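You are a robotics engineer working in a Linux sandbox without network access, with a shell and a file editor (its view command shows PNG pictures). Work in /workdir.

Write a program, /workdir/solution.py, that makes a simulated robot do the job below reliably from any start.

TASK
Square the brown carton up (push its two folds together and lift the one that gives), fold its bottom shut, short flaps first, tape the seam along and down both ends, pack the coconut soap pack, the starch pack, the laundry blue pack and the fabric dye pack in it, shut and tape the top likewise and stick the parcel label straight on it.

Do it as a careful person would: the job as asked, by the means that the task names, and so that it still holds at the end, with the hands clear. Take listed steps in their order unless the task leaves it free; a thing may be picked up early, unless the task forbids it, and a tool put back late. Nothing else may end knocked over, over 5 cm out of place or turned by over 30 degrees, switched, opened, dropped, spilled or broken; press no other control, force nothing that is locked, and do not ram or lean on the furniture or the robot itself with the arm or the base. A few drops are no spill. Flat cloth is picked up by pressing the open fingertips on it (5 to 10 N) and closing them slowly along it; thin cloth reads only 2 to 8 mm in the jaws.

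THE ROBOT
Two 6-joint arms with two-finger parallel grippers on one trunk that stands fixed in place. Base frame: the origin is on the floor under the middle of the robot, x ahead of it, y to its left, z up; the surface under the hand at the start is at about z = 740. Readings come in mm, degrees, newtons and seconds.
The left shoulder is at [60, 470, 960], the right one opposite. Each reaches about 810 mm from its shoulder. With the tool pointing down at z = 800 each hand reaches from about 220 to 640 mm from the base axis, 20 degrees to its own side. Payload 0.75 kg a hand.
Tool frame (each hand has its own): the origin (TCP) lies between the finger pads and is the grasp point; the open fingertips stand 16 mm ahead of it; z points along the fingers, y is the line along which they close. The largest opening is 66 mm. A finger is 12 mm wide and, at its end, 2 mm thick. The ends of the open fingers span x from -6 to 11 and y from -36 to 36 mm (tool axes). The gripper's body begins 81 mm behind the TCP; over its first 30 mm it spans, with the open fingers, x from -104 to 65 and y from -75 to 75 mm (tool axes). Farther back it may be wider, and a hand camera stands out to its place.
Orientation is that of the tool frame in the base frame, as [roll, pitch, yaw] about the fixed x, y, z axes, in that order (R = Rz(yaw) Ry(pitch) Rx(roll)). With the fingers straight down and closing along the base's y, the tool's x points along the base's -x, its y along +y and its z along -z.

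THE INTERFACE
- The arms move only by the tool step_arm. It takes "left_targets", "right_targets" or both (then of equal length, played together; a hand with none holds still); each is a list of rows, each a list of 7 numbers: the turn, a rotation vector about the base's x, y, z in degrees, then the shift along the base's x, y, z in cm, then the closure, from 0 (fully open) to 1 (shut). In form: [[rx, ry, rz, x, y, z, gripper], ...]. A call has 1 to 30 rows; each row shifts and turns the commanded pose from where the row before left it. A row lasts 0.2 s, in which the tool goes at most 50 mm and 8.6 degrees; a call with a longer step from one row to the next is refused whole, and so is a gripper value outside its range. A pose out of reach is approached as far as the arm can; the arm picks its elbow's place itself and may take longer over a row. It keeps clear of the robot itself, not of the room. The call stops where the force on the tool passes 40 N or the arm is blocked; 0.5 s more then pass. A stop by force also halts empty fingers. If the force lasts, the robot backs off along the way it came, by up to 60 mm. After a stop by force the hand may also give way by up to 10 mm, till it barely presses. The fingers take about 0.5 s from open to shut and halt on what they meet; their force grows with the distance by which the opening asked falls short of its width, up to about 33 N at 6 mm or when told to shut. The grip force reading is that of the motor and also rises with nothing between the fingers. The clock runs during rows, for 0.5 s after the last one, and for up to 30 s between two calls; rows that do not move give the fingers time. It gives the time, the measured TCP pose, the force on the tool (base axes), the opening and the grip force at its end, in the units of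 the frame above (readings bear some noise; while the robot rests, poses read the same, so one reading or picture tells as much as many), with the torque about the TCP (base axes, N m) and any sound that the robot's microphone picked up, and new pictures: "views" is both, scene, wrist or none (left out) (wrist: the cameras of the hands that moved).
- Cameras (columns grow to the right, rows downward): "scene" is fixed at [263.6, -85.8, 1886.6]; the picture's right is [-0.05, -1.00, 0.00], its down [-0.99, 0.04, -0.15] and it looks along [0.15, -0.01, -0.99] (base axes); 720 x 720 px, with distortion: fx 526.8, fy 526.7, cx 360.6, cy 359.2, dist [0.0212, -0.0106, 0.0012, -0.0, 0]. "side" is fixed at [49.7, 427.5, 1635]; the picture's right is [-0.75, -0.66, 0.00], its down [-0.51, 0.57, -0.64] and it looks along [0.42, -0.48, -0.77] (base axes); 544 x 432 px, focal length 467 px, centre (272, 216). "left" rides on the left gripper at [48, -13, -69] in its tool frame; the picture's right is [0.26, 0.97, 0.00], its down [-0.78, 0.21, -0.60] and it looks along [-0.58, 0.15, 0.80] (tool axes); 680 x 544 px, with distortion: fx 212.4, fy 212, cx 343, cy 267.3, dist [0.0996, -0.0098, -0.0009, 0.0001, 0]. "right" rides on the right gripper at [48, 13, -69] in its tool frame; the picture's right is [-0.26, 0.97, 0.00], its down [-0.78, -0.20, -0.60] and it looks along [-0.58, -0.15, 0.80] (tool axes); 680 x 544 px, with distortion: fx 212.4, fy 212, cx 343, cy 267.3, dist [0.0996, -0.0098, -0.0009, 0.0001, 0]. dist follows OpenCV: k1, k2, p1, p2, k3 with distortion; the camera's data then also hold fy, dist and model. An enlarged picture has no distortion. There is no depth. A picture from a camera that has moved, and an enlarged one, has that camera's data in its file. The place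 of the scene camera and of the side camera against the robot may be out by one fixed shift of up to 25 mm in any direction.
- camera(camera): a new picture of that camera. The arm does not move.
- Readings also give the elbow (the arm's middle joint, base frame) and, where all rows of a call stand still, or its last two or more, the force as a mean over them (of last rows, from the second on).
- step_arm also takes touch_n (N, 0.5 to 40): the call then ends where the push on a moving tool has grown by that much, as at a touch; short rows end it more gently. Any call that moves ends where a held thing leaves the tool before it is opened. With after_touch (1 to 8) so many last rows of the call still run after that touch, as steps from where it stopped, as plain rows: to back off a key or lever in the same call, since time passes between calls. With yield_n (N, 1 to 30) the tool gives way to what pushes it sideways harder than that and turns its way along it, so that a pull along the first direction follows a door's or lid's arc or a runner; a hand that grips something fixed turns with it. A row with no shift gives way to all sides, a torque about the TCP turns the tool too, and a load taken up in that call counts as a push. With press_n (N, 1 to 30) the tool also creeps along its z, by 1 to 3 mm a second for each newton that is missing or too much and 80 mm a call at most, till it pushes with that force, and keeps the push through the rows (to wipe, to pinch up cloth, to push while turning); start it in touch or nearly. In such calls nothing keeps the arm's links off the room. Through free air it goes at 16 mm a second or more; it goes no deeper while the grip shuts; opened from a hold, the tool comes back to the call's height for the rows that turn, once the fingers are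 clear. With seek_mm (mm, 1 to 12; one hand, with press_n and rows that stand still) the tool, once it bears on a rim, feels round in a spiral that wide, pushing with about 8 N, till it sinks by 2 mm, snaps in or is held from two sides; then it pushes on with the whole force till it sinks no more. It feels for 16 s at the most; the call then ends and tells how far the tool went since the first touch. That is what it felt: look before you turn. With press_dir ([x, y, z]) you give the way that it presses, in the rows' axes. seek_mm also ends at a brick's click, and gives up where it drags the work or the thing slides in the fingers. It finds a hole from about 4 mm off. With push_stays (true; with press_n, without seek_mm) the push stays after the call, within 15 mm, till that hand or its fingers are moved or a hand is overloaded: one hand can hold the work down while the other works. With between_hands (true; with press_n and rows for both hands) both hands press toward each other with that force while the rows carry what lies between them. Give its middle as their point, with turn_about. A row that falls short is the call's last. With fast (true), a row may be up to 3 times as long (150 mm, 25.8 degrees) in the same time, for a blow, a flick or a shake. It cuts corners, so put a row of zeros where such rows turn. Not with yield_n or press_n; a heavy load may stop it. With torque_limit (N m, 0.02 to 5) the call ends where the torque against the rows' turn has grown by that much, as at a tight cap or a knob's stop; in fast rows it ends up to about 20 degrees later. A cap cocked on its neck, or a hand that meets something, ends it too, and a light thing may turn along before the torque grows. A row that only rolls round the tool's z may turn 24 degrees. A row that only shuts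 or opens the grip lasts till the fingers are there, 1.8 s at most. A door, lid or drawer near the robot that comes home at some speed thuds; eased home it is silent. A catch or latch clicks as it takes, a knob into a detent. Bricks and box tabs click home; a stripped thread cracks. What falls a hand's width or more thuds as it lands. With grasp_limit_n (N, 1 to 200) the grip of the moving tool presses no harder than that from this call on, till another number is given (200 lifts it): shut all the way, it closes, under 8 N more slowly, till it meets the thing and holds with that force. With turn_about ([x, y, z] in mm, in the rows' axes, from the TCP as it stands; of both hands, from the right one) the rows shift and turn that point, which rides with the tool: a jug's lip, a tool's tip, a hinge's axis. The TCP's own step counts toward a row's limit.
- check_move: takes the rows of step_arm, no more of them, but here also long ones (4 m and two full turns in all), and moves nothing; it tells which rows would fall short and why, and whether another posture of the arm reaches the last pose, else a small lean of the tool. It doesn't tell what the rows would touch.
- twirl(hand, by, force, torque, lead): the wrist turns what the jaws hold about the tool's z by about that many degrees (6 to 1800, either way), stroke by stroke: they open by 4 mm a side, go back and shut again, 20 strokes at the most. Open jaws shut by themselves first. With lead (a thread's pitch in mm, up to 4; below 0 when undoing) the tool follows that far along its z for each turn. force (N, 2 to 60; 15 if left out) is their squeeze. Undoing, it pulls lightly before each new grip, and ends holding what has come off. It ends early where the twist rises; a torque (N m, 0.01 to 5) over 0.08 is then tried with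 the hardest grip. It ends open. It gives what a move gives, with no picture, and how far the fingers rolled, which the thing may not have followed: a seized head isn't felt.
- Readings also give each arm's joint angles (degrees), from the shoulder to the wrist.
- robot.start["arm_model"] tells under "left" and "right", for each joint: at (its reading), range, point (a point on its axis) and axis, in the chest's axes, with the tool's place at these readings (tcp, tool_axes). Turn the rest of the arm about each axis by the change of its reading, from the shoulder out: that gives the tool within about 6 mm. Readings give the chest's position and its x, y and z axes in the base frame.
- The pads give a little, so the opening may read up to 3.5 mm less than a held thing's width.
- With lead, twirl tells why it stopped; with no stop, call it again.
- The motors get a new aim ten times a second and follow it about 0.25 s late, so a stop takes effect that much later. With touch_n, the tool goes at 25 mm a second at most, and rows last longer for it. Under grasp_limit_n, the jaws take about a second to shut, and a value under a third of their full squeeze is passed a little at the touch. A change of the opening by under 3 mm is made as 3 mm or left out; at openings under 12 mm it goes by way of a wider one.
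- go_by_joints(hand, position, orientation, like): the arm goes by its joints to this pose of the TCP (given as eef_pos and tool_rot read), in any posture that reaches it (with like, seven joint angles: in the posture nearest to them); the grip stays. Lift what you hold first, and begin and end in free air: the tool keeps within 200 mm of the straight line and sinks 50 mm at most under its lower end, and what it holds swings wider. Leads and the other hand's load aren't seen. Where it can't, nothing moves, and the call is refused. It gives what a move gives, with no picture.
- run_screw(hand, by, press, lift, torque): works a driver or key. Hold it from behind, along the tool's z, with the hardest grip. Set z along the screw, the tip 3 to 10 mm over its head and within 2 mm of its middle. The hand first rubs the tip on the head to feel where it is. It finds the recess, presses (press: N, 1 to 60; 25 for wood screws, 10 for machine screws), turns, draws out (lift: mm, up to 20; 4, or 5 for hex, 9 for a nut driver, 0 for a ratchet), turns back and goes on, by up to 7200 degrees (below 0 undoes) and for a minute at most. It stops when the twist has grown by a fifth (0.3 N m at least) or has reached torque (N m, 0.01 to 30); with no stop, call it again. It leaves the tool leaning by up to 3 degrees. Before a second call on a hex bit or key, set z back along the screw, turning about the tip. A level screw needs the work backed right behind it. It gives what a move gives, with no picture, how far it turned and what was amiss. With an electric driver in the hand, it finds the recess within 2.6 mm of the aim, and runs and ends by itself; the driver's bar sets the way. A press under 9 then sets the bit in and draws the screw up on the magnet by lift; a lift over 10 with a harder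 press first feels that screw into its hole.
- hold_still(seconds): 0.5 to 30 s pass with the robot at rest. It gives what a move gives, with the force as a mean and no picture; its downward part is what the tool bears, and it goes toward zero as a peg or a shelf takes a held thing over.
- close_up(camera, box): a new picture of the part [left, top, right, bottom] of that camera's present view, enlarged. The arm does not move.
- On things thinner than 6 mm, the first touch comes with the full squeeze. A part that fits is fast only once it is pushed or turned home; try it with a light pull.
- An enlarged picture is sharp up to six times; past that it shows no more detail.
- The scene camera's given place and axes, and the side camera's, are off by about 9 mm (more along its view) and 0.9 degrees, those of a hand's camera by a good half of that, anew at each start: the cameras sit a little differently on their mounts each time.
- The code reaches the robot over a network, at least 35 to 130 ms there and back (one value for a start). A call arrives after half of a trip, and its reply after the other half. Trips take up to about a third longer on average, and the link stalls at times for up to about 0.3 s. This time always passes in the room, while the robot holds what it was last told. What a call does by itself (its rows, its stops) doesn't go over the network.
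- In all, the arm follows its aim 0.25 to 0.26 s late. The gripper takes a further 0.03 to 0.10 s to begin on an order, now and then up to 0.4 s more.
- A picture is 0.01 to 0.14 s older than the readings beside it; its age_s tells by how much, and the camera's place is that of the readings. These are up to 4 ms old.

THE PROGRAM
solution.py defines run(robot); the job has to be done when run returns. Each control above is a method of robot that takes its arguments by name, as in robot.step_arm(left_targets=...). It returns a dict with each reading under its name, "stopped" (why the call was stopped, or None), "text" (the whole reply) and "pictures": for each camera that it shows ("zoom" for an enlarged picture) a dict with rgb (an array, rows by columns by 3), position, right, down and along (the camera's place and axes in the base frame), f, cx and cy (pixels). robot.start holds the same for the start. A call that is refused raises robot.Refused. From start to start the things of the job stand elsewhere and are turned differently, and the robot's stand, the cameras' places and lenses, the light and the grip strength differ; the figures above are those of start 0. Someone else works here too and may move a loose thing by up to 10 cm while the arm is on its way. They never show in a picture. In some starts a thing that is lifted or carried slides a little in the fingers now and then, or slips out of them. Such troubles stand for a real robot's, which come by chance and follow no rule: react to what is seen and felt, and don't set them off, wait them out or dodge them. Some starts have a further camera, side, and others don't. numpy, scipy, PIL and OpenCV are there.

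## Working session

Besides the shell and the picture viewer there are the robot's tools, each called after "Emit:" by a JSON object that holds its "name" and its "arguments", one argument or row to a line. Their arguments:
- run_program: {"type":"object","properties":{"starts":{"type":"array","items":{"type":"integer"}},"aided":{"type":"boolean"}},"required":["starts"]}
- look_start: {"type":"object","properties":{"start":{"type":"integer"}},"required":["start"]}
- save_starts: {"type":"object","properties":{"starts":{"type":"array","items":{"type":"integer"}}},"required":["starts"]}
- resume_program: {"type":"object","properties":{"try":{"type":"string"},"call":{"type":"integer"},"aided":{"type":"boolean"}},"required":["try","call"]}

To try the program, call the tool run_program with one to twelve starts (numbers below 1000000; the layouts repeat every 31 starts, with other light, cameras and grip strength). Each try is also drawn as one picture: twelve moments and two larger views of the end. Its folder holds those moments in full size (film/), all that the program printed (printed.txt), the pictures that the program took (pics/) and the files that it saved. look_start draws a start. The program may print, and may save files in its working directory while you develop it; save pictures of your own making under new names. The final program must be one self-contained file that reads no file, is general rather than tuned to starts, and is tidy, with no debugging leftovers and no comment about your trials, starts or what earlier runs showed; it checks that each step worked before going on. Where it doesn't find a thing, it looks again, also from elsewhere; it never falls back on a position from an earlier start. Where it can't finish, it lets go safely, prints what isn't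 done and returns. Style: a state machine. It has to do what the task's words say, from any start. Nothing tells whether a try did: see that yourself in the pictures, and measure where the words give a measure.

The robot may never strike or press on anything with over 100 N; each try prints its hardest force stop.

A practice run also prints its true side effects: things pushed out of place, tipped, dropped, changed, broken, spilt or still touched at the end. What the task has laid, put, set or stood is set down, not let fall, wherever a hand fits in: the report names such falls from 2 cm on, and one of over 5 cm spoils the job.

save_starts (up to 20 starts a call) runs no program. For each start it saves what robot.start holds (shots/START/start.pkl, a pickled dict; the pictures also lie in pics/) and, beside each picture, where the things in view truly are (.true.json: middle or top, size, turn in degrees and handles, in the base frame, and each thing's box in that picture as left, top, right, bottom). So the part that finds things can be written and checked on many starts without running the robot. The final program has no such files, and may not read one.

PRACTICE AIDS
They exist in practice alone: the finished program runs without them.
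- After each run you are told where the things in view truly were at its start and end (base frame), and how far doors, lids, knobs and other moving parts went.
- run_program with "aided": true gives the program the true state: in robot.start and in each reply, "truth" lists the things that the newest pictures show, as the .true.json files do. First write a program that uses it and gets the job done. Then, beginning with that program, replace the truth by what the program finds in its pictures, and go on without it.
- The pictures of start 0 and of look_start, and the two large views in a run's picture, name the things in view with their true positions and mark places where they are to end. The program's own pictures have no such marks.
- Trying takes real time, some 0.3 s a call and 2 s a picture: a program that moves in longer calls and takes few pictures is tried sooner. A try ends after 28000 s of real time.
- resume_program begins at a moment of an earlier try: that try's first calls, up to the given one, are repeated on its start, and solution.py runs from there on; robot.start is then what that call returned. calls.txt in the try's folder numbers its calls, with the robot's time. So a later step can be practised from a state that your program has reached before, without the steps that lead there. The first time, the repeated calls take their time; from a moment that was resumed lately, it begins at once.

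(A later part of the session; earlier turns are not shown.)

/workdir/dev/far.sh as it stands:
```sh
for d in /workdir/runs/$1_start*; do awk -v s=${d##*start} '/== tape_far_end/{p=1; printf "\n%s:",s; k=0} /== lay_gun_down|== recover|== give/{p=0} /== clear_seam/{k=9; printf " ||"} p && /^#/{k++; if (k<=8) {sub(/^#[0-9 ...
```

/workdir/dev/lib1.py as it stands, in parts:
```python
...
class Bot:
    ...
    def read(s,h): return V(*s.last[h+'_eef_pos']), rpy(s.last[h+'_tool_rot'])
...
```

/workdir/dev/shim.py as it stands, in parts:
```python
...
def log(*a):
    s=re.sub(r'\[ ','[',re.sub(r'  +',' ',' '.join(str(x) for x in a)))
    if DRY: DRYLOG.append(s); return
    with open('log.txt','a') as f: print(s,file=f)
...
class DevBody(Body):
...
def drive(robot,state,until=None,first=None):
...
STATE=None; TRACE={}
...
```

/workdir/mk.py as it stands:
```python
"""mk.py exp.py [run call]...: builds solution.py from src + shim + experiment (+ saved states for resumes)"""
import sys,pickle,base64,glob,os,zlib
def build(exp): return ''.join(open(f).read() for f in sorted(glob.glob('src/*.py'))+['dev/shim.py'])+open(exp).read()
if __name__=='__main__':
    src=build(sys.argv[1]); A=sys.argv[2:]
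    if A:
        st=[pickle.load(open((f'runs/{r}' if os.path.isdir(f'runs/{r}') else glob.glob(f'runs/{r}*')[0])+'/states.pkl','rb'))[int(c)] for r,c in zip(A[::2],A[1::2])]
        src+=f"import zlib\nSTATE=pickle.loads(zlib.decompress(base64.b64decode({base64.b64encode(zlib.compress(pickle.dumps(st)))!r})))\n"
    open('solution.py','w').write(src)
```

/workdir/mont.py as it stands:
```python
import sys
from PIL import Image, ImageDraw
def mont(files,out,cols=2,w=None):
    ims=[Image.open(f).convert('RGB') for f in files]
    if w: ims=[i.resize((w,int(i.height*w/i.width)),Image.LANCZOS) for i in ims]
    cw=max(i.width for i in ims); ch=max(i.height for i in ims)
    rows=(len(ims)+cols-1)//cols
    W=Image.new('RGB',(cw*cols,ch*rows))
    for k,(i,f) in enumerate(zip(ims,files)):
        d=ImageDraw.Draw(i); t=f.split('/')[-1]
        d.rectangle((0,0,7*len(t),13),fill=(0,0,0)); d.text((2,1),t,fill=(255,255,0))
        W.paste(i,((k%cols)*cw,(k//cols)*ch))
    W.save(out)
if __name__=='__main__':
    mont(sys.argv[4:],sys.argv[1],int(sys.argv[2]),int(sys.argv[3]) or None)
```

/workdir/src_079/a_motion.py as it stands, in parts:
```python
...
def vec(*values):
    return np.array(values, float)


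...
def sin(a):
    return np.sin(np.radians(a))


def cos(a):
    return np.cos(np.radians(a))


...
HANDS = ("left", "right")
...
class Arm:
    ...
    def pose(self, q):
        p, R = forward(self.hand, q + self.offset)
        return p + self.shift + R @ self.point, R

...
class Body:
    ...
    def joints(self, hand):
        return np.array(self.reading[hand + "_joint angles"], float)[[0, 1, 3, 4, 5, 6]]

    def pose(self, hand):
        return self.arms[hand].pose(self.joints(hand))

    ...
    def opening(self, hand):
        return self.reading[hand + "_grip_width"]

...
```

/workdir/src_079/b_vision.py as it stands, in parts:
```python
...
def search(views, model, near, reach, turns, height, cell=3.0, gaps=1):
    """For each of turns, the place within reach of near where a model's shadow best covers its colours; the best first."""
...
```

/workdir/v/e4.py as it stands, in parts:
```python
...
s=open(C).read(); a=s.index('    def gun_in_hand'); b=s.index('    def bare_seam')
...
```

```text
truly, parts that move: brown carton back bottom flap turns from 90 (shut) to 0 (open) degrees: 0 at the start, -7.6 to 90.8 on the way, 90 at the end; brown carton front bottom flap turns from 90 (shut) to 0 (open) degrees: 0 at the start, -1.4 to 90.9 on the way, 90 at the end; brown carton back wall turns from 90 (shut) to 0 (open) degrees: 178 at the start, 45 to 178 on the way, 89.6 at the end; brown carton left bottom flap turns from 90 (shut) to 0 (open) degrees: 0 at the start, 0 to 162 on the way, 89.7 at the end; brown carton left wall turns from 90 (shut) to 0 (open) degrees: 2 at the start, 2 to 135 on the way, 90.4 at the end; brown carton left top flap turns from 90 (shut) to 0 (open) degrees: 0 at the start, 0 to 136.7 on the way, 90 at the end; brown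 carton back top flap turns from 90 (shut) to 0 (open) degrees: 0 at the start, -77.9 to 90.6 on the way, 90.3 at the end; brown carton front top flap turns from 90 (shut) to 0 (open) degrees: 0 at the start, -64.4 to 90.6 on the way, 90.3 at the end
The parcel is packed, taped and labelled.

start 114: the program ran to its end; ended at 934 s after 486 calls; force stops 0; side effects: none; picture: runs/079_start114/film.png
truly, at the start (base frame, mm): brown carton middle [418.0, -16.0, 742.0], turned -96.0 degrees; coconut soap pack middle [416.0, 207.0, 762.0], turned 127.0 degrees; brown carton inside top [374.0, -11.0, 818.0], turned -96.0 degrees; starch pack middle [486.0, 260.0, 761.0], turned 127.0 degrees; laundry blue pack middle [339.0, 310.0, 759.0], turned 127.0 degrees; fabric dye pack middle [410.0, 362.0, 758.0], turned 127.0 degrees; parcel label middle [396.0, -535.0, 815.0], turned -100.0 degrees; goods tray middle [413.0, 285.0, 745.0], turned 37.0 degrees; brown carton back bottom flap middle [314.0, -156.0, 751.0], turned to 0.0 degrees (shut 90.0, open 0.0); brown carton back wall middle [402.0, -165.0, 751.0], turned to 178.0 degrees (shut 90.0, open 0.0); brown carton front bottom flap middle [330.0, -7.0, 742.0], turned to 0.0 degrees (shut 90.0, open 0.0); brown carton left bottom flap middle [338.0, 28.0, 748.0], turned to 0.0 degrees (shut 90.0, open 0.0); brown carton left wall middle [422.0, 19.0, 748.0], turned to 2.0 degrees (shut 90.0, open 0.0); brown carton back top flap middle [491.0, -175.0, 751.0], turned to 0.0 degrees (shut 90.0, open 0.0); brown carton front top flap middle [507.0, -26.0, 742.0], turned to 0.0 degrees (shut 90.0, open 0.0); brown carton left top flap middle [507.0, 10.0, 748.0], turned to 0.0 degrees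 (shut 90.0, open 0.0)
truly, at the end (base frame, mm): brown carton middle [338.0, -97.0, 792.0], turned 153.0 degrees; coconut soap pack middle [411.0, -86.0, 765.0], turned 156.0 degrees; brown carton inside top [372.0, -28.0, 748.0], turned 153.0 degrees; starch pack middle [438.0, -25.0, 764.0], turned 154.0 degrees; laundry blue pack middle [317.0, -42.0, 762.0], turned 153.0 degrees; fabric dye pack middle [345.0, 19.0, 761.0], turned 154.0 degrees; parcel label middle [392.0, -4.0, 845.0], turned 63.0 degrees; blue tape gun middle [462.0, -347.0, 769.0], turned -4.0 degrees; label feeder middle [422.0, -539.0, 777.0], turned -100.0 degrees; brown carton front top flap middle [355.0, -62.0, 843.0], turned to 90.3 degrees (shut 90.0, open 0.0); goods tray middle [413.0, 285.0, 745.0], turned 37.0 degrees; brown carton left top flap middle [439.0, -61.0, 839.0], turned to 90.1 degrees (shut 90.0, open 0.0); brown carton back top flap middle [390.0, 6.0, 843.0], turned to 90.3 degrees (shut 90.0, open 0.0); brown carton right top flap middle [307.0, 5.0, 839.0], turned to 90.3 degrees (shut 90.0, open 0.0); brown carton left wall middle [473.0, -78.0, 792.0], turned to 90.3 degrees (shut 90.0, open 0.0); brown carton back wall middle [408.0, 40.0, 792.0], turned to 89.7 degrees (shut 90.0, open 0.0)
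truly, parts that move: brown carton back bottom flap turns from 90 (shut) to 0 (open) degrees: 0 at the start, -7.5 to 90.9 on the way, 90 at the end; brown carton back wall turns from 90 (shut) to 0 (open) degrees: 178 at the start, 45 to 178 on the way, 89.7 at the end; brown carton front bottom flap turns from 90 (shut) to 0 (open) degrees: 0 at the start, -1.5 to 90.9 on the way, 90 at the end; brown carton left bottom flap turns from 90 (shut) to 0 (open) degrees: 0 at the start, 0 to 164.9 on the way, 89.7 at the end; brown carton left wall turns from 90 (shut) to 0 (open) degrees: 2 at the start, 2 to 135 on the way, 90.3 at the end; brown carton back top flap turns from 90 (shut) to 0 (open) degrees: 0 at the start, -74.6 to 90.9 on the way, 90.3 at the end; brown carton front top flap turns from 90 (shut) to 0 (open) degrees: 0 at the start, -64.4 to 90.8 on the way, 90.3 at the end; brown carton left top flap turns from 90 (shut) to 0 (open) degrees: 0 at the start, 0 to 136.7 on the way, 90.1 at the end
The parcel is packed, taped and labelled.

start 115: the program ran to its end; ended at 990 s after 504 calls; force stops 0; side effects: none; picture: runs/079_start115/film.png
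truly, at the start (base frame, mm): brown carton middle [395.0, 77.0, 742.0], turned -95.0 degrees; coconut soap pack middle [444.0, 336.0, 762.0], turned 103.0 degrees; brown carton inside top [350.0, 81.0, 818.0], turned -95.0 degrees; starch pack middle [529.0, 357.0, 761.0], turned 103.0 degrees; laundry blue pack middle [414.0, 461.0, 759.0], turned 103.0 degrees; fabric dye pack middle [500.0, 481.0, 758.0], turned 103.0 degrees; parcel label middle [354.0, -454.0, 815.0], turned -69.0 degrees; brown carton back bottom flap middle [293.0, -65.0, 751.0], turned to 0.0 degrees (shut 90.0, open 0.0); brown carton front bottom flap middle [306.0, 85.0, 742.0], turned to 0.0 degrees (shut 90.0, open 0.0); brown carton left bottom flap middle [313.0, 119.0, 748.0], turned to 0.0 degrees (shut 90.0, open 0.0); brown carton back wall middle [382.0, -72.0, 751.0], turned to 178.0 degrees (shut 90.0, open 0.0); brown carton left wall middle [398.0, 112.0, 748.0], turned to 2.0 degrees (shut 90.0, open 0.0); brown carton back top flap middle [470.0, -80.0, 751.0], turned to 0.0 degrees (shut 90.0, open 0.0); brown carton front top flap middle [483.0, 69.0, 742.0], turned to 0.0 degrees (shut 90.0, open 0.0); brown carton left top flap middle [482.0, 104.0, 748.0], turned to 0.0 degrees (shut 90.0, open 0.0); goods tray middle [472.0, 409.0, 745.0], turned 13.0 degrees
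truly, at the end (base frame, mm): brown carton middle [337.0, -84.0, 792.0], turned 154.0 degrees; coconut soap pack middle [403.0, -76.0, 765.0], turned 158.0 degrees; brown carton inside top [370.0, -15.0, 748.0], turned 154.0 degrees; starch pack middle [429.0, -6.0, 764.0], turned 158.0 degrees; laundry blue pack middle [314.0, -19.0, 762.0], turned 155.0 degrees; fabric dye pack middle [341.0, 41.0, 761.0], turned 155.0 degrees; parcel label middle [381.0, 15.0, 845.0], turned -114.0 degrees; label feeder middle [378.0, -445.0, 777.0], turned -69.0 degrees; blue tape gun middle [474.0, -276.0, 769.0], turned -3.0 degrees; brown carton front top flap middle [353.0, -50.0, 843.0], turned to 90.3 degrees (shut 90.0, open 0.0); brown carton back top flap middle [388.0, 19.0, 843.0], turned to 90.3 degrees (shut 90.0, open 0.0); brown carton right top flap middle [304.0, 17.0, 839.0], turned to 90.0 degrees (shut 90.0, open 0.0); brown carton left top flap middle [437.0, -47.0, 839.0], turned to 90.0 degrees (shut 90.0, open 0.0); goods tray middle [472.0, 409.0, 745.0], turned 13.0 degrees; brown carton back wall middle [405.0, 54.0, 792.0], turned to 89.5 degrees (shut 90.0, open 0.0); brown carton left wall middle [472.0, -64.0, 792.0], turned to 90.5 degrees (shut 90.0, open 0.0)
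truly, parts that move: brown carton back bottom flap turns from 90 (shut) to 0 (open) degrees: 0 at the start, -7.7 to 90.5 on the way, 90 at the end; brown carton front bottom flap turns from 90 (shut) to 0 (open) degrees: 0 at the start, -1.5 to 90.6 on the way, 90 at the end; brown carton left bottom flap turns from 90 (shut) to 0 (open) degrees: 0 at the start, 0 to 155.5 on the way, 89.7 at the end; brown carton back wall turns from 90 (shut) to 0 (open) degrees: 178 at the start, 45 to 178 on the way, 89.5 at the end; brown carton left wall turns from 90 (shut) to 0 (open) degrees: 2 at the start, 2 to 135 on the way, 90.5 at the end; brown carton back top flap turns from 90 (shut) to 0 (open) degrees: 0 at the start, -76.3 to 90.6 on the way, 90.3 at the end; brown carton front top flap turns from 90 (shut) to 0 (open) degrees: 0 at the start, -63.3 to 90.5 on the way, 90.3 at the end; brown carton left top flap turns from 90 (shut) to 0 (open) degrees: 0 at the start, 0 to 136.7 on the way, 90 at the end
fetch_gun: the tape gun does not sit in the fingers.
The parcel is packed, taped and labelled.

start 116: the program ran to its end; ended at 967 s after 504 calls; force stops 0; side effects: none; picture: runs/079_start116/film.png
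truly, at the start (base frame, mm): brown carton middle [425.0, 93.0, 742.0], turned -76.0 degrees; coconut soap pack middle [617.0, 305.0, 762.0], turned 167.0 degrees; brown carton inside top [382.0, 82.0, 818.0], turned -76.0 degrees; starch pack middle [636.0, 391.0, 761.0], turned 167.0 degrees; laundry blue pack middle [492.0, 333.0, 759.0], turned 167.0 degrees; fabric dye pack middle [511.0, 419.0, 758.0], turned 167.0 degrees; parcel label middle [485.0, -436.0, 815.0], turned -87.0 degrees; brown carton back bottom flap middle [376.0, -74.0, 751.0], turned to 0.0 degrees (shut 90.0, open 0.0); brown carton front bottom flap middle [339.0, 71.0, 742.0], turned to 0.0 degrees (shut 90.0, open 0.0); brown carton left bottom flap middle [334.0, 106.0, 748.0], turned to 0.0 degrees (shut 90.0, open 0.0); brown carton left wall middle [416.0, 127.0, 748.0], turned to 2.0 degrees (shut 90.0, open 0.0); brown carton back wall middle [462.0, -52.0, 751.0], turned to 178.0 degrees (shut 90.0, open 0.0); brown carton left top flap middle [499.0, 148.0, 748.0], turned to 0.0 degrees (shut 90.0, open 0.0); brown carton front top flap middle [511.0, 115.0, 742.0], turned to 0.0 degrees (shut 90.0, open 0.0); blue tape gun middle [431.0, -240.0, 769.0], turned 3.0 degrees; brown carton back top flap middle [548.0, -30.0, 751.0], turned to 0.0 degrees (shut 90.0, open 0.0)
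truly, at the end (base frame, mm): brown carton middle [338.0, -80.0, 792.0], turned 155.0 degrees; coconut soap pack middle [408.0, -68.0, 765.0], turned 158.0 degrees; brown carton inside top [371.0, -11.0, 748.0], turned 155.0 degrees; starch pack middle [433.0, -3.0, 764.0], turned 156.0 degrees; fabric dye pack middle [344.0, 39.0, 761.0], turned 155.0 degrees; parcel label middle [379.0, 13.0, 845.0], turned -117.0 degrees; label feeder middle [511.0, -435.0, 777.0], turned -87.0 degrees; blue tape gun middle [436.0, -240.0, 769.0], turned 3.0 degrees; brown carton back top flap middle [389.0, 24.0, 843.0], turned to 90.3 degrees (shut 90.0, open 0.0); brown carton front top flap middle [355.0, -46.0, 843.0], turned to 90.3 degrees (shut 90.0, open 0.0); brown carton right top flap middle [305.0, 20.0, 839.0], turned to 90.5 degrees (shut 90.0, open 0.0); brown carton left top flap middle [438.0, -43.0, 839.0], turned to 90.3 degrees (shut 90.0, open 0.0); brown carton back wall middle [405.0, 58.0, 792.0], turned to 89.7 degrees (shut 90.0, open 0.0); brown carton right wall middle [271.0, 37.0, 792.0], turned to 90.3 degrees (shut 90.0, open 0.0); brown carton left wall middle [473.0, -59.0, 792.0], turned to 90.3 degrees (shut 90.0, open 0.0); goods tray middle [564.0, 362.0, 745.0], turned 77.0 degrees
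truly, parts that move: brown carton back bottom flap turns from 90 (shut) to 0 (open) degrees: 0 at the start, -7.3 to 91 on the way, 90 at the end; brown carton front bottom flap turns from 90 (shut) to 0 (open) degrees: 0 at the start, -1 to 90.9 on the way, 90 at the end; brown carton left bottom flap turns from 90 (shut) to 0 (open) degrees: 0 at the start, 0 to 162.6 on the way, 89.7 at the end; brown carton left wall turns from 90 (shut) to 0 (open) degrees: 2 at the start, 2 to 135 on the way, 90.3 at the end; brown carton back wall turns from 90 (shut) to 0 (open) degrees: 178 at the start, 45 to 178 on the way, 89.7 at the end; brown carton left top flap turns from 90 (shut) to 0 (open) degrees: 0 at the start, 0 to 136.7 on the way, 90.3 at the end; brown carton front top flap turns from 90 (shut) to 0 (open) degrees: 0 at the start, -61 to 90.7 on the way, 90.3 at the end; brown carton back top flap turns from 90 (shut) to 0 (open) degrees: 0 at the start, -72.4 to 90.7 on the way, 90.3 at the end
The parcel is packed, taped and labelled.
```

```bash
cd /workdir; cat dev/judge.py; python3 dev/judge.py 079 105 106 107 108 109 110; cp v/a.png v/j1.png; python3 dev/judge.py 079 111 112 113 114 115 116; cp v/a.png v/j2.png; identify v/j1.png
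```

```text
"""judge.py run starts...: per seam check of a tidy run: scene zoom, far end, near end; then the last zoom -> v/a.png"""
import sys,glob,os,json,numpy as np
from PIL import Image,ImageDraw
run,starts=sys.argv[1],sys.argv[2:]; S=190; rows=[]
def aim(f):
    im=Image.open(f).convert('RGB'); j=json.load(open(f[:-3]+'json'))
    a=np.array(im,float); g=(a/255)**.65*255; im=Image.fromarray(g.astype('u1'))
    r=np.array(j['right']); d=np.array(j['down']); ang=np.degrees(np.arctan2(r[2],-d[2]))
    c=(340,200); im=im.rotate(ang,Image.BICUBIC,center=c); return im.crop((c[0]-135,c[1]-135,c[0]+135,c[1]+135))
for s in starts:
    P={int(os.path.basename(f)[:3]):f for f in glob.glob(f'runs/{run}_start{s}/pics/*.png') if not os.path.basename(f).startswith('000')}
    kind=lambda n:P.get(n,'').split('_')[-1][:-4]; row=[]
    for n in sorted(P):
        if kind(n)=='left' and kind(n+1)=='right' and kind(n-1)!='zoom':
            z=max(k for k in P if k<n and kind(k)=='zoom'); row+=[(Image.open(P[z]),z),(aim(P[n]),n),(aim(P[n+1]),n+1)]
    z=max(k for k in P if kind(k)=='zoom'); im=Image.open(P[z]); w=im.width; row.append((im.crop((w*.25,w*.25,w*.75,w*.75)),z)); rows.append((s,row))
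W=Image.new('RGB',(S*max(len(r) for _,r in rows),S*len(rows)))
for i,(s,row) in enumerate(rows):
    for j,(im,n) in enumerate(row):
        im=im.convert('RGB').resize((S,S),Image.LANCZOS); ImageDraw.Draw(im).text((2,1),f'{s}:{n}',fill=(255,255,0)); W.paste(im,(j*S,i*S))
W.save('v/a.png')bash: identify: command not found
```

View /workdir/v/j1.png

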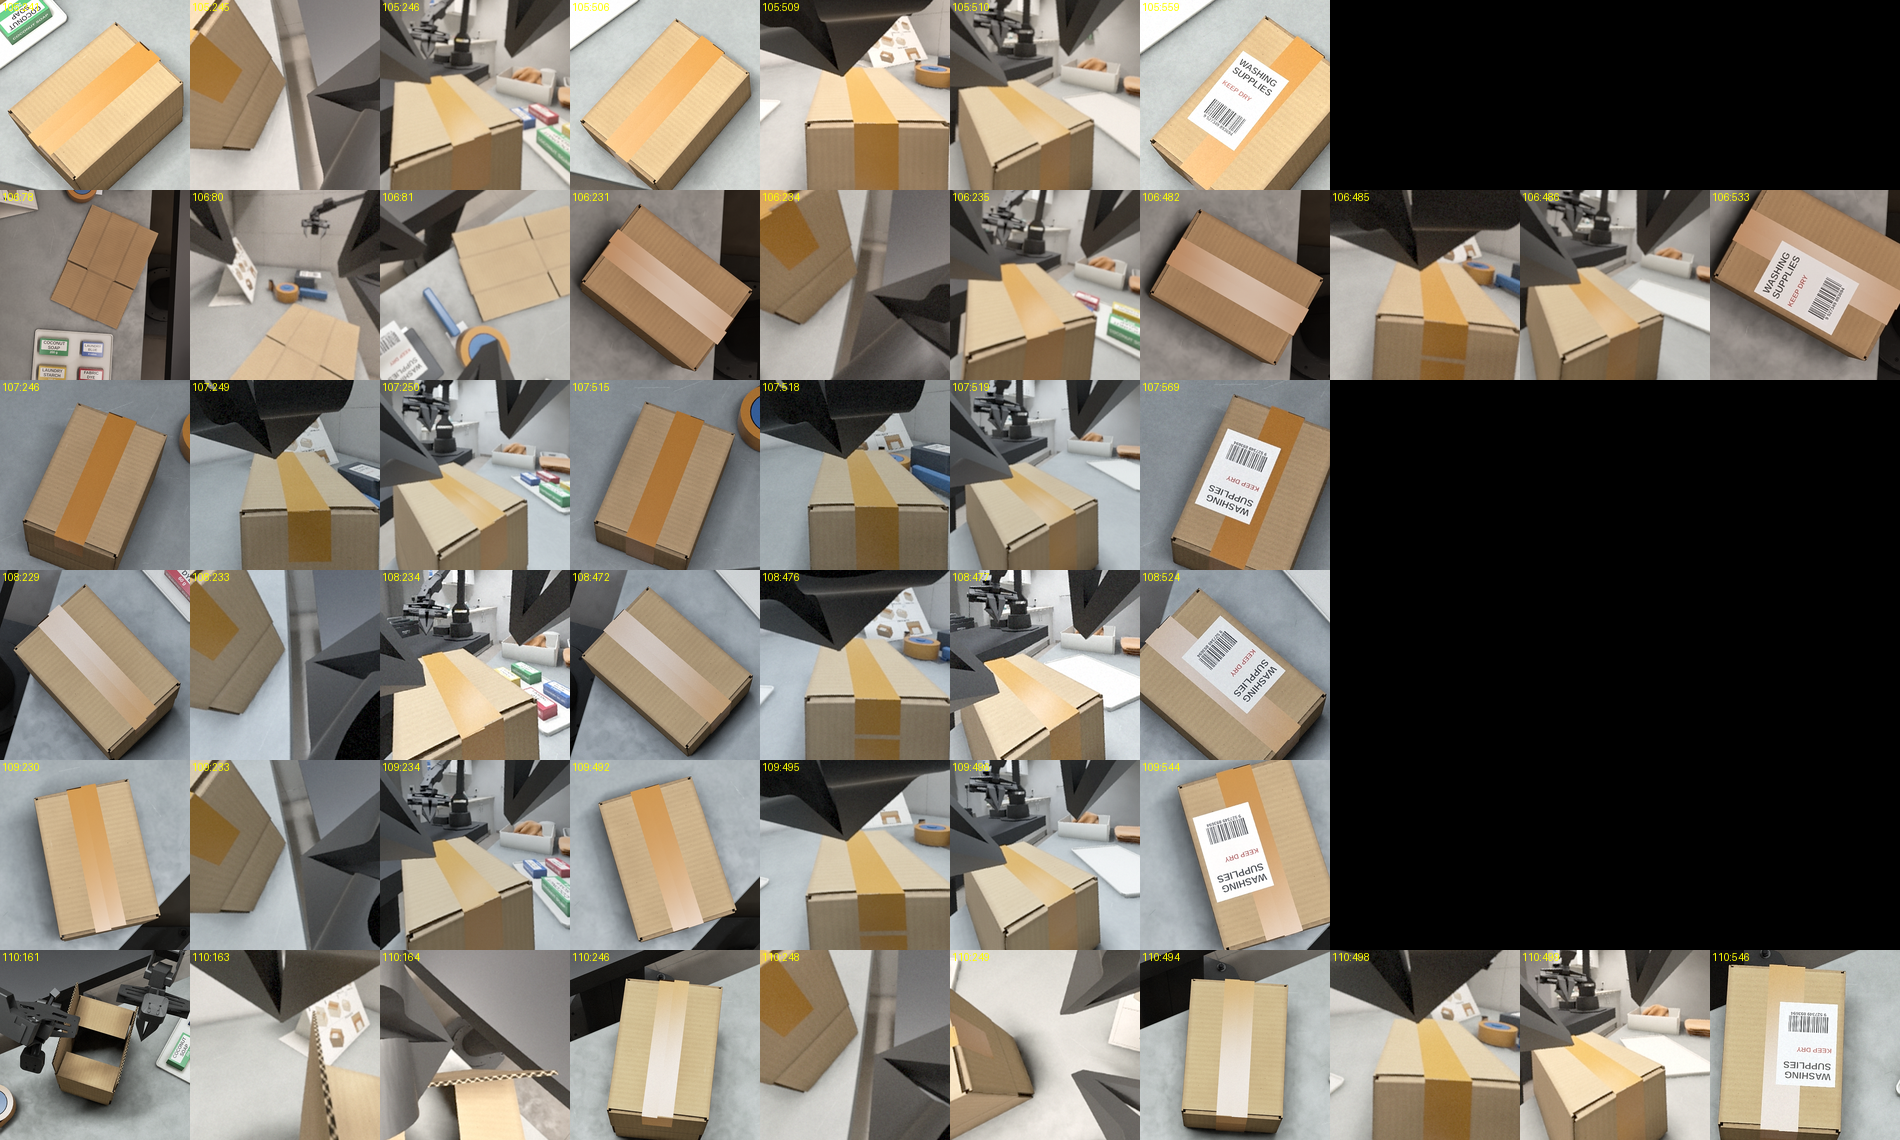

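View /workdir/v/j2.png

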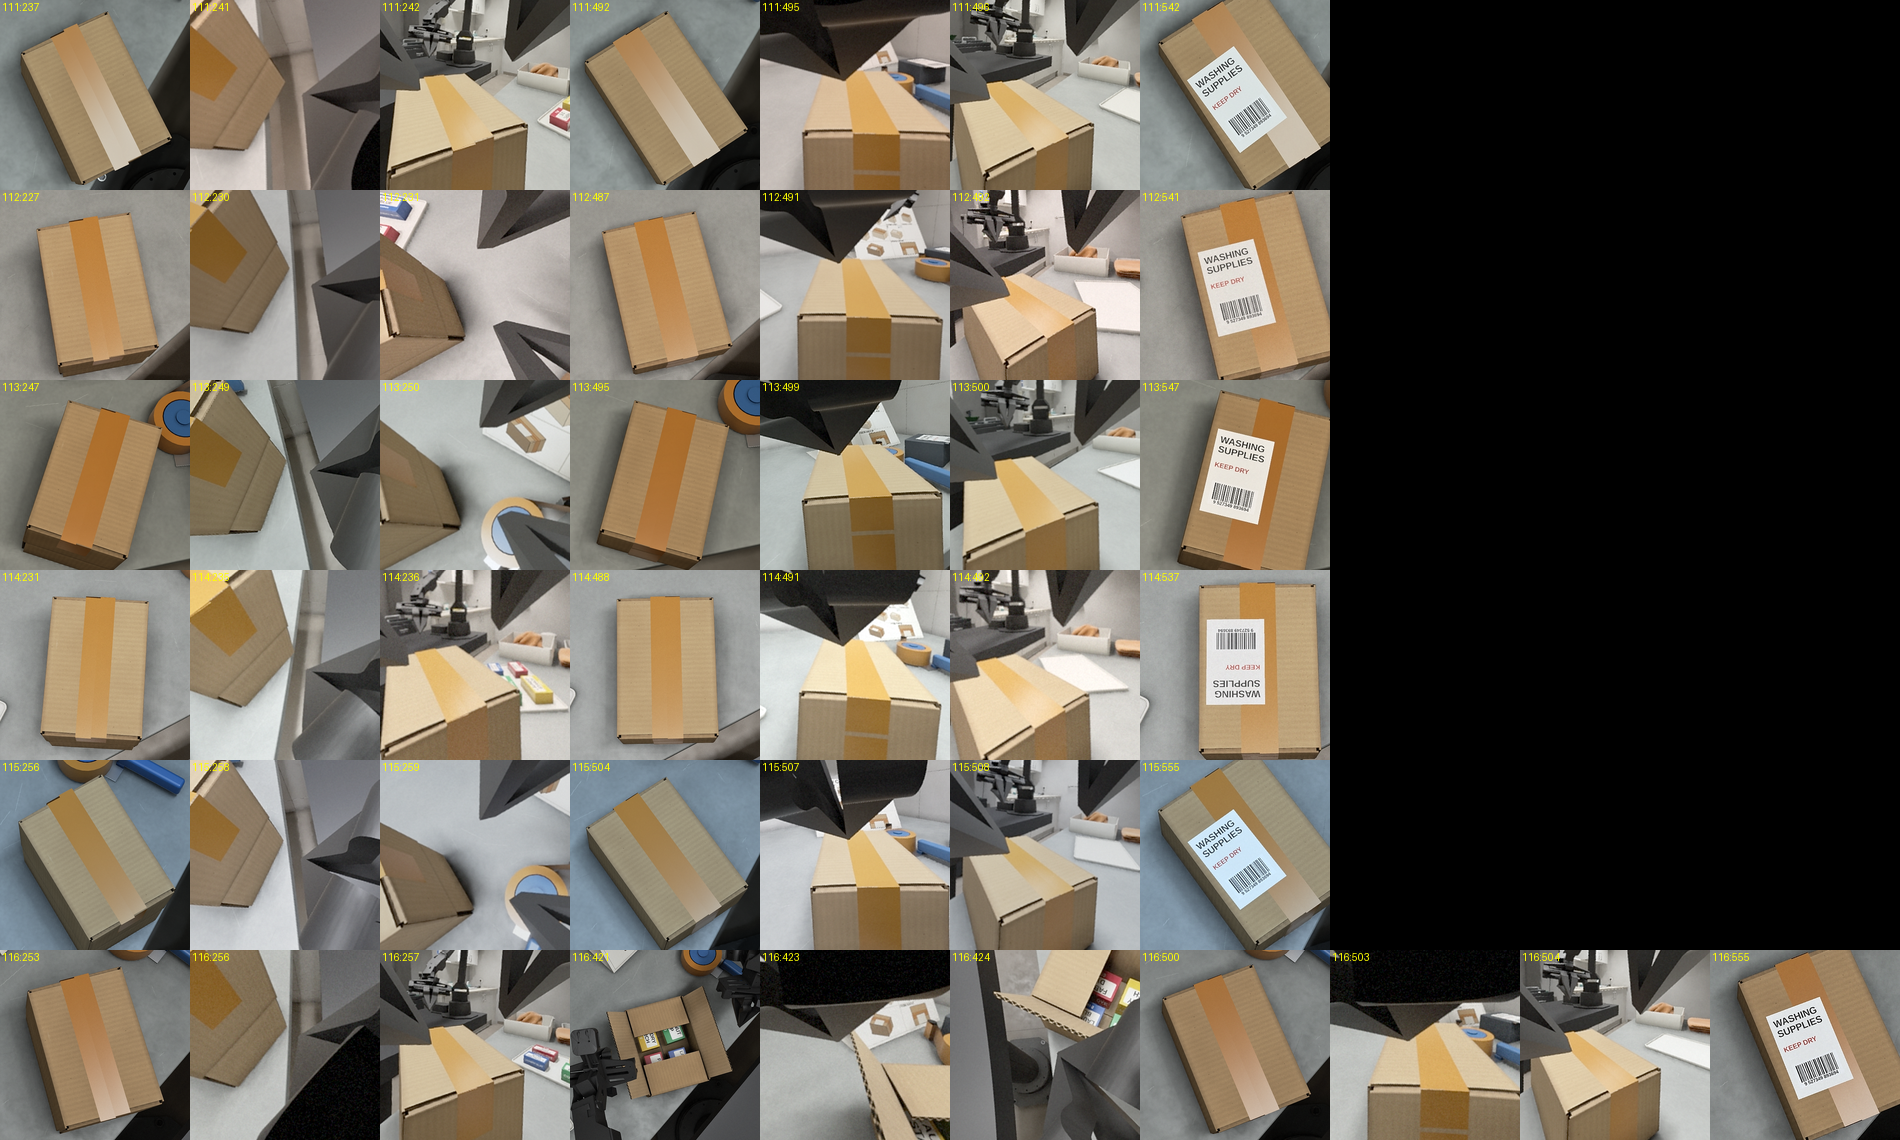

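```bash
cd /workdir && head -3 runs/079_start105/calls.txt | cut -c1-250; for s in 105 106 110 109 112 107 115; do echo "-- $s"; grep -n -i "stop\|reach" runs/079_start$s/calls.txt | cut -c1-200; done; ls runs/079_start105
```

```text
1 1.7 s go_by_joints
2 3.2 s go_by_joints
3 6.9 s step_arm
-- 105
-- 106
-- 110
-- 109
-- 112
-- 107
-- 115
calls.txt
film
film.png
pics
printed.txt
solution.py
```

```bash
cd /workdir && for d in $(ls -d runs/069* runs/075*); do awk '/== lay_gun_down/{f=1;next} /^==/{f=0} f&&/^#/&&!/grip/{printf "%s | ", $0} /== tidy_gun/{print ""}' $d/log.txt | sed 's/#[0-9]* r //g' | cut -c1-140; done | head -24; for s in 105 106 110; do awk '{print $1,$2,$4}' runs/079_start$s/calls.txt | grep -n go_by | tr '\n' ' '; echo; done
```

```text
p[442 -303 859] e[4 3 7] F[1 0 6] g22 | p[398 -305 747] e[2 2 3] F[1 0 14] g22 | p[396 -303 869] e[1 4 3] F[0 -1 -8] g50 | 
p[439 -254 857] e[1 1 5] F[2 2 6] g22 | p[396 -257 746] e[1 0 2] F[1 0 16] g22 | p[395 -256 866] e[0 1 -1] F[0 -1 -9] g50 | 
p[449 -393 857] e[3 0 5] F[1 0 6] g22 | p[404 -388 747] e[0 1 2] F[0 -2 12] g22 | p[406 -387 871] e[2 2 4] F[0 0 -8] g50 | 
p[447 -348 857] e[1 0 5] F[1 0 4] g22 | p[402 -344 747] e[-1 0 2] F[2 0 9] g22 | p[404 -341 869] e[0 3 3] F[-1 0 -9] g50 | 
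p[439 -311 853] e[2 0 1] F[2 1 4] g22 | p[395 -313 744] e[1 0 0] F[3 0 8] g22 | p[395 -312 865] e[1 1 -2] F[-1 -1 -8] g50 | 


p[444 -304 861] e[6 7 9] F[2 1 5] g22 | p[410 -304 766] e[16 9 21] F[-2 -4 33] g22 | p[397 -304 872] e[2 8 5] F[-1 1 -9] g50 | 
p[437 -311 852] e[-1 0 0] F[2 0 5] g22 | p[392 -316 747] e[-2 -3 2] F[2 0 14] g21 | p[392 -313 863] e[-2 0 -3] F[0 1 -9] g50 | 
p[435 -291 858] e[3 1 7] F[0 0 5] g22 | p[390 -288 747] e[0 0 2] F[0 0 15] g22 | p[391 -285 869] e[2 3 2] F[0 -1 -8] g50 | 
p[433 -247 856] e[1 2 4] F[1 2 5] g22 | p[386 -247 747] e[-3 -1 2] F[2 2 16] g22 | p[388 -244 867] e[-1 2 0] F[-1 0 -8] g50 | 
p[463 -284 857] e[2 0 6] F[1 0 4] g22 | p[417 -285 748] e[0 -1 3] F[1 -1 9] g22 | p[417 -282 869] e[0 2 2] F[2 1 -8] g50 | 
p[462 -280 858] e[2 4 6] F[1 0 5] g22 | p[418 -281 750] e[1 2 5] F[0 -1 15] g22 | p[417 -280 868] e[0 3 1] F[1 1 -8] g50 | 
p[461 -381 855] e[0 2 3] F[1 0 6] g22 | p[417 -380 747] e[-1 1 2] F[1 0 18] g22 | p[416 -380 867] e[-2 1 0] F[1 -1 -8] g50 | 
p[466 -384 859] e[6 -1 7] F[0 0 6] g22 | p[422 -380 746] e[5 1 1] F[0 -2 13] g22 | p[421 -379 868] e[4 2 1] F[1 0 -8] g50 | 
p[367 -370 854] e[4 2 2] F[0 0 7] g22 | p[323 -365 747] e[3 2 2] F[-4 -1 15] g22 | p[322 -364 868] e[2 3 1] F[0 0 -9] g50 | 
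p[438 -371 855] e[1 2 3] F[1 0 6] g22 | p[392 -366 747] e[-2 1 2] F[1 1 10] g22 | p[395 -363 867] e[1 4 0] F[-1 1 -9] g50 | 
p[407 -419 853] e[4 3 1] F[2 1 5] g22 | p[368 -415 748] e[8 2 4] F[-6 1 23] g22 | p[363 -414 867] e[3 3 0] F[-1 0 -9] g50 | 
p[456 -363 856] e[3 -1 4] F[2 1 5] g22 | p[418 -366 752] e[8 0 7] F[-2 -2 25] g22 | p[411 -363 867] e[1 3 0] F[-2 -1 -8] g50 | 
p[522 -277 860] e[4 1 8] F[-1 -1 -3] g22 | p[478 -277 748] e[4 0 3] F[3 1 14] g22 | p[476 -275 866] e[1 2 -1] F[-1 0 -8] g50 | 
p[522 -275 859] e[4 3 7] F[8 4 2] g22 | p[476 -276 745] e[2 1 1] F[1 0 17] g22 | p[476 -274 865] e[1 4 -2] F[-1 0 -7] g50 | 
p[520 -288 859] e[5 1 8] F[10 4 1] g22 | p[478 -296 747] e[5 1 2] F[4 0 12] g22 | p[475 -295 868] e[2 2 1] F[-2 -1 -9] g50 | 
p[518 -288 854] e[3 0 3] F[13 5 1] g22 | p[478 -295 749] e[5 1 4] F[1 0 14] g22 | p[473 -294 865] e[0 2 -1] F[-2 1 -7] g50 | 
p[464 -330 856] e[3 0 4] F[1 2 5] g22 | p[421 -328 748] e[4 1 4] F[1 1 14] g22 | p[419 -327 868] e[1 2 1] F[-2 -1 -8] g50 | 
1:1 1.7 go_by_joints 2:2 3.2 go_by_joints 334:334 623.6 go_by_joints 335:335 624.3 go_by_joints 446:446 849.1 go_by_joints 450:450 856.3 go_by_joints 
1:1 1.5 go_by_joints 2:2 3.2 go_by_joints 424:424 820.7 go_by_joints 428:428 827.9 go_by_joints 
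1:1 1.7 go_by_joints 2:2 3.5 go_by_joints 201:201 403.8 go_by_joints 
```

```bash
cd /workdir && cat > v/t4.py <<'EOF'
import glob,re,numpy as np
for f in sorted(glob.glob('runs/06[569]*/log.txt')+glob.glob('runs/075*/log.txt')):
    L=open(f).read().split('\n'); last=None
    for i,l in enumerate(L):
        m=re.match(r'\s*inhand#\d+ \[(.*?)\] (\S+)',l)
        if m: last=np.array(m[1].split(),float),float(m[2])
        if l.startswith('== lay_gun_down') and last:
            mv=[x for x in L[i+1:i+5] if re.match(r'#\d+ r p',x)]
            if len(mv)<2: continue
            e=re.search(r'e\[(.*?)\] F\[(.*?)\]',mv[1]); h,a=last; c,s=np.cos(np.radians(a)),np.sin(np.radians(a))
            x,z=np.array([c,0,s]),np.array([s,0,-c]); along,up=h@x+55.5,h@z-7
            F=float(e[2].split()[2])
            if F>19 or abs(up)>5 or abs(along)>12: print(f[5:16],'ang',a,'along',round(along),'up',round(up),'e',e[1],'F',e[2])
EOF
python3 v/t4.py; python3 mont.py v/a.png 4 400 $(ls runs/079_start105/pics/*right.png | awk -F/ '{n=substr($4,1,3)+0; if(n>455&&n<505)print}') $(ls runs/079_start106/pics/*right.png | awk -F/ '{n=substr($4,1,3)+0; if(n>430&&n<482)print}') | tail -1
```

```text
065_start39 ang 48.5 along 6 up 6 e 1 1 1 F 1 0 14
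065_start39 ang 49.0 along 7 up 5 e -2 0 0 F 3 1 15
065_start50 ang 49.8 along 6 up 4 e 3 0 3 F -1 -1 20
065_start51 ang 50.3 along 3 up 6 e 0 1 3 F 2 0 13
065_start51 ang 48.4 along 2 up 6 e 0 1 2 F 1 0 18
065_start54 ang 47.2 along 2 up 1 e 4 -2 4 F -2 0 20
065_start57 ang 41.7 along 3 up 0 e 4 0 5 F -5 0 22
065_start60 ang 38.5 along 3 up 6 e 1 0 2 F -1 -2 18
065_start60 ang 38.2 along 4 up 7 e 6 0 2 F 0 0 19
065_start61 ang 46.6 along 4 up 5 e -1 -1 2 F 2 0 17
066_start39 ang 48.1 along 7 up 6 e 0 0 1 F 1 0 14
066_start39 ang 47.3 along 11 up 8 e 1 1 2 F 5 1 3
066_start39 ang 47.7 along 8 up 7 e -1 1 1 F 3 0 5
066_start56 ang 45.4 along 14 up -2 e 4 1 5 F 1 -1 16
066_start61 ang 50.5 along 16 up 0 e 3 -1 4 F 3 0 18
066_start62 ang 50.4 along 13 up 4 e 2 1 6 F -1 0 22
066_start63 ang 38.9 along 15 up -2 e 4 -1 4 F -1 -1 20
066_start65 ang 45.7 along 7 up 4 e 0 -2 2 F -6 -1 20
066_start67 ang 42.2 along 12 up 0 e 1 -1 1 F 1 1 14
066_start68 ang 49.1 along 14 up 0 e 2 -2 3 F 1 -1 14
069_start39 ang 47.0 along 8 up 5 e 2 2 3 F 1 0 14
069_start70 ang 48.9 along 13 up 8 e 1 0 0 F 3 0 8
069_start70 ang 10.2 along 6 up -3 e 16 9 21 F -2 -4 33
069_start70 ang 47.6 along 2 up 6 e -2 -3 2 F 2 0 14
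069_start77 ang 41.9 along 3 up 5 e -1 1 2 F 1 0 18
069_start79 ang 39.9 along 4 up 7 e -2 1 2 F 1 1 10
069_start88 ang 43.6 along 3 up 2 e 8 2 4 F -6 1 23
069_start88 ang 52.7 along 18 up 0 e 8 0 7 F -2 -2 25
069_start89 ang 42.5 along 5 up 7 e 4 0 3 F 3 1 14
069_start89 ang 42.0 along 12 up 8 e 2 1 1 F 1 0 17
069_start90 ang 40.6 along 5 up 7 e 5 1 2 F 4 0 12
069_start91 ang 40.6 along 8 up 5 e 4 1 4 F 1 1 14
069_start91 ang 38.1 along 7 up 5 e 2 2 3 F 2 1 15
075_start10 ang 41.5 along 3 up 7 e -2 0 2 F 2 0 10
075_start93 ang 47.1 along 8 up 5 e 6 0 4 F 0 0 20
075_start94 ang 46.5 along 7 up 5 e 1 0 2 F 1 0 17
075_start96 ang 37.1 along 4 up 6 e -2 -1 1 F -4 0 15
```

View /workdir/v/a.png

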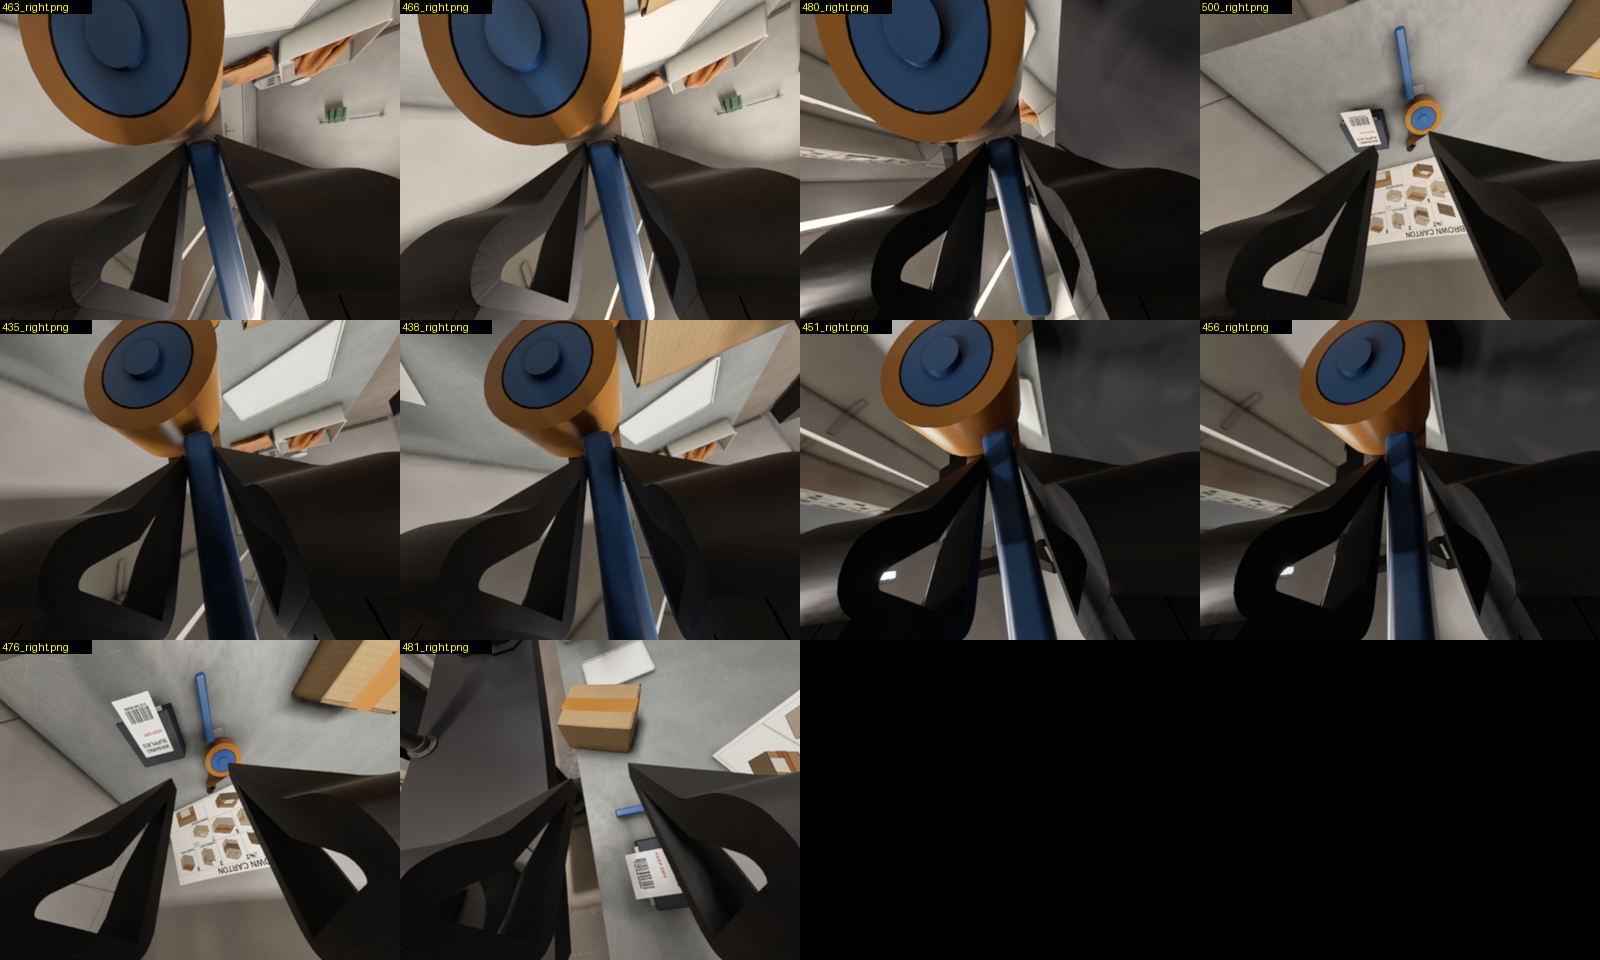

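```bash
cd /workdir && cat > dev/x9.py <<'EOF'
class DevJob(Job): pass
_tell=DevBody.tell
def tell(s):
    _tell(s); t=s.truth
    log('  H',*[x for h in HANDS for x in (s.pose(h)[0].round(),s.joints(h).round(),vec(*s.reading[h+'_contact_force']).round(),s.opening(h))])
    log('  P',*[(k[:7],[int(x) for x in v['centre']],v.get('yaw'),v.get('tilt')) for k,v in t.items() if k.endswith('pack') and v['n']==s.n], t.get('gun',{}).get('handles'))
DevBody.tell=tell
_call=DevBody.call
def call(s,control,**a):
    r=_call(s,control,**a)
    if control=='step_arm' and (r['stopped'] or any('out of reach' in k for k in r)): log('  TEXT',r['text'][:700].replace('\n','; '),'ROWS',{k:len(v) for k,v in a.items() if k.endswith('targets')})
    return r
DevBody.call=call
def run(robot): drive(robot,STATE)
EOF
python3 mk.py dev/x9.py && timeout 300 python3 dev/fake.py 15 | tail -2
```

```text
 P None
cpu 29.48267388343811
```

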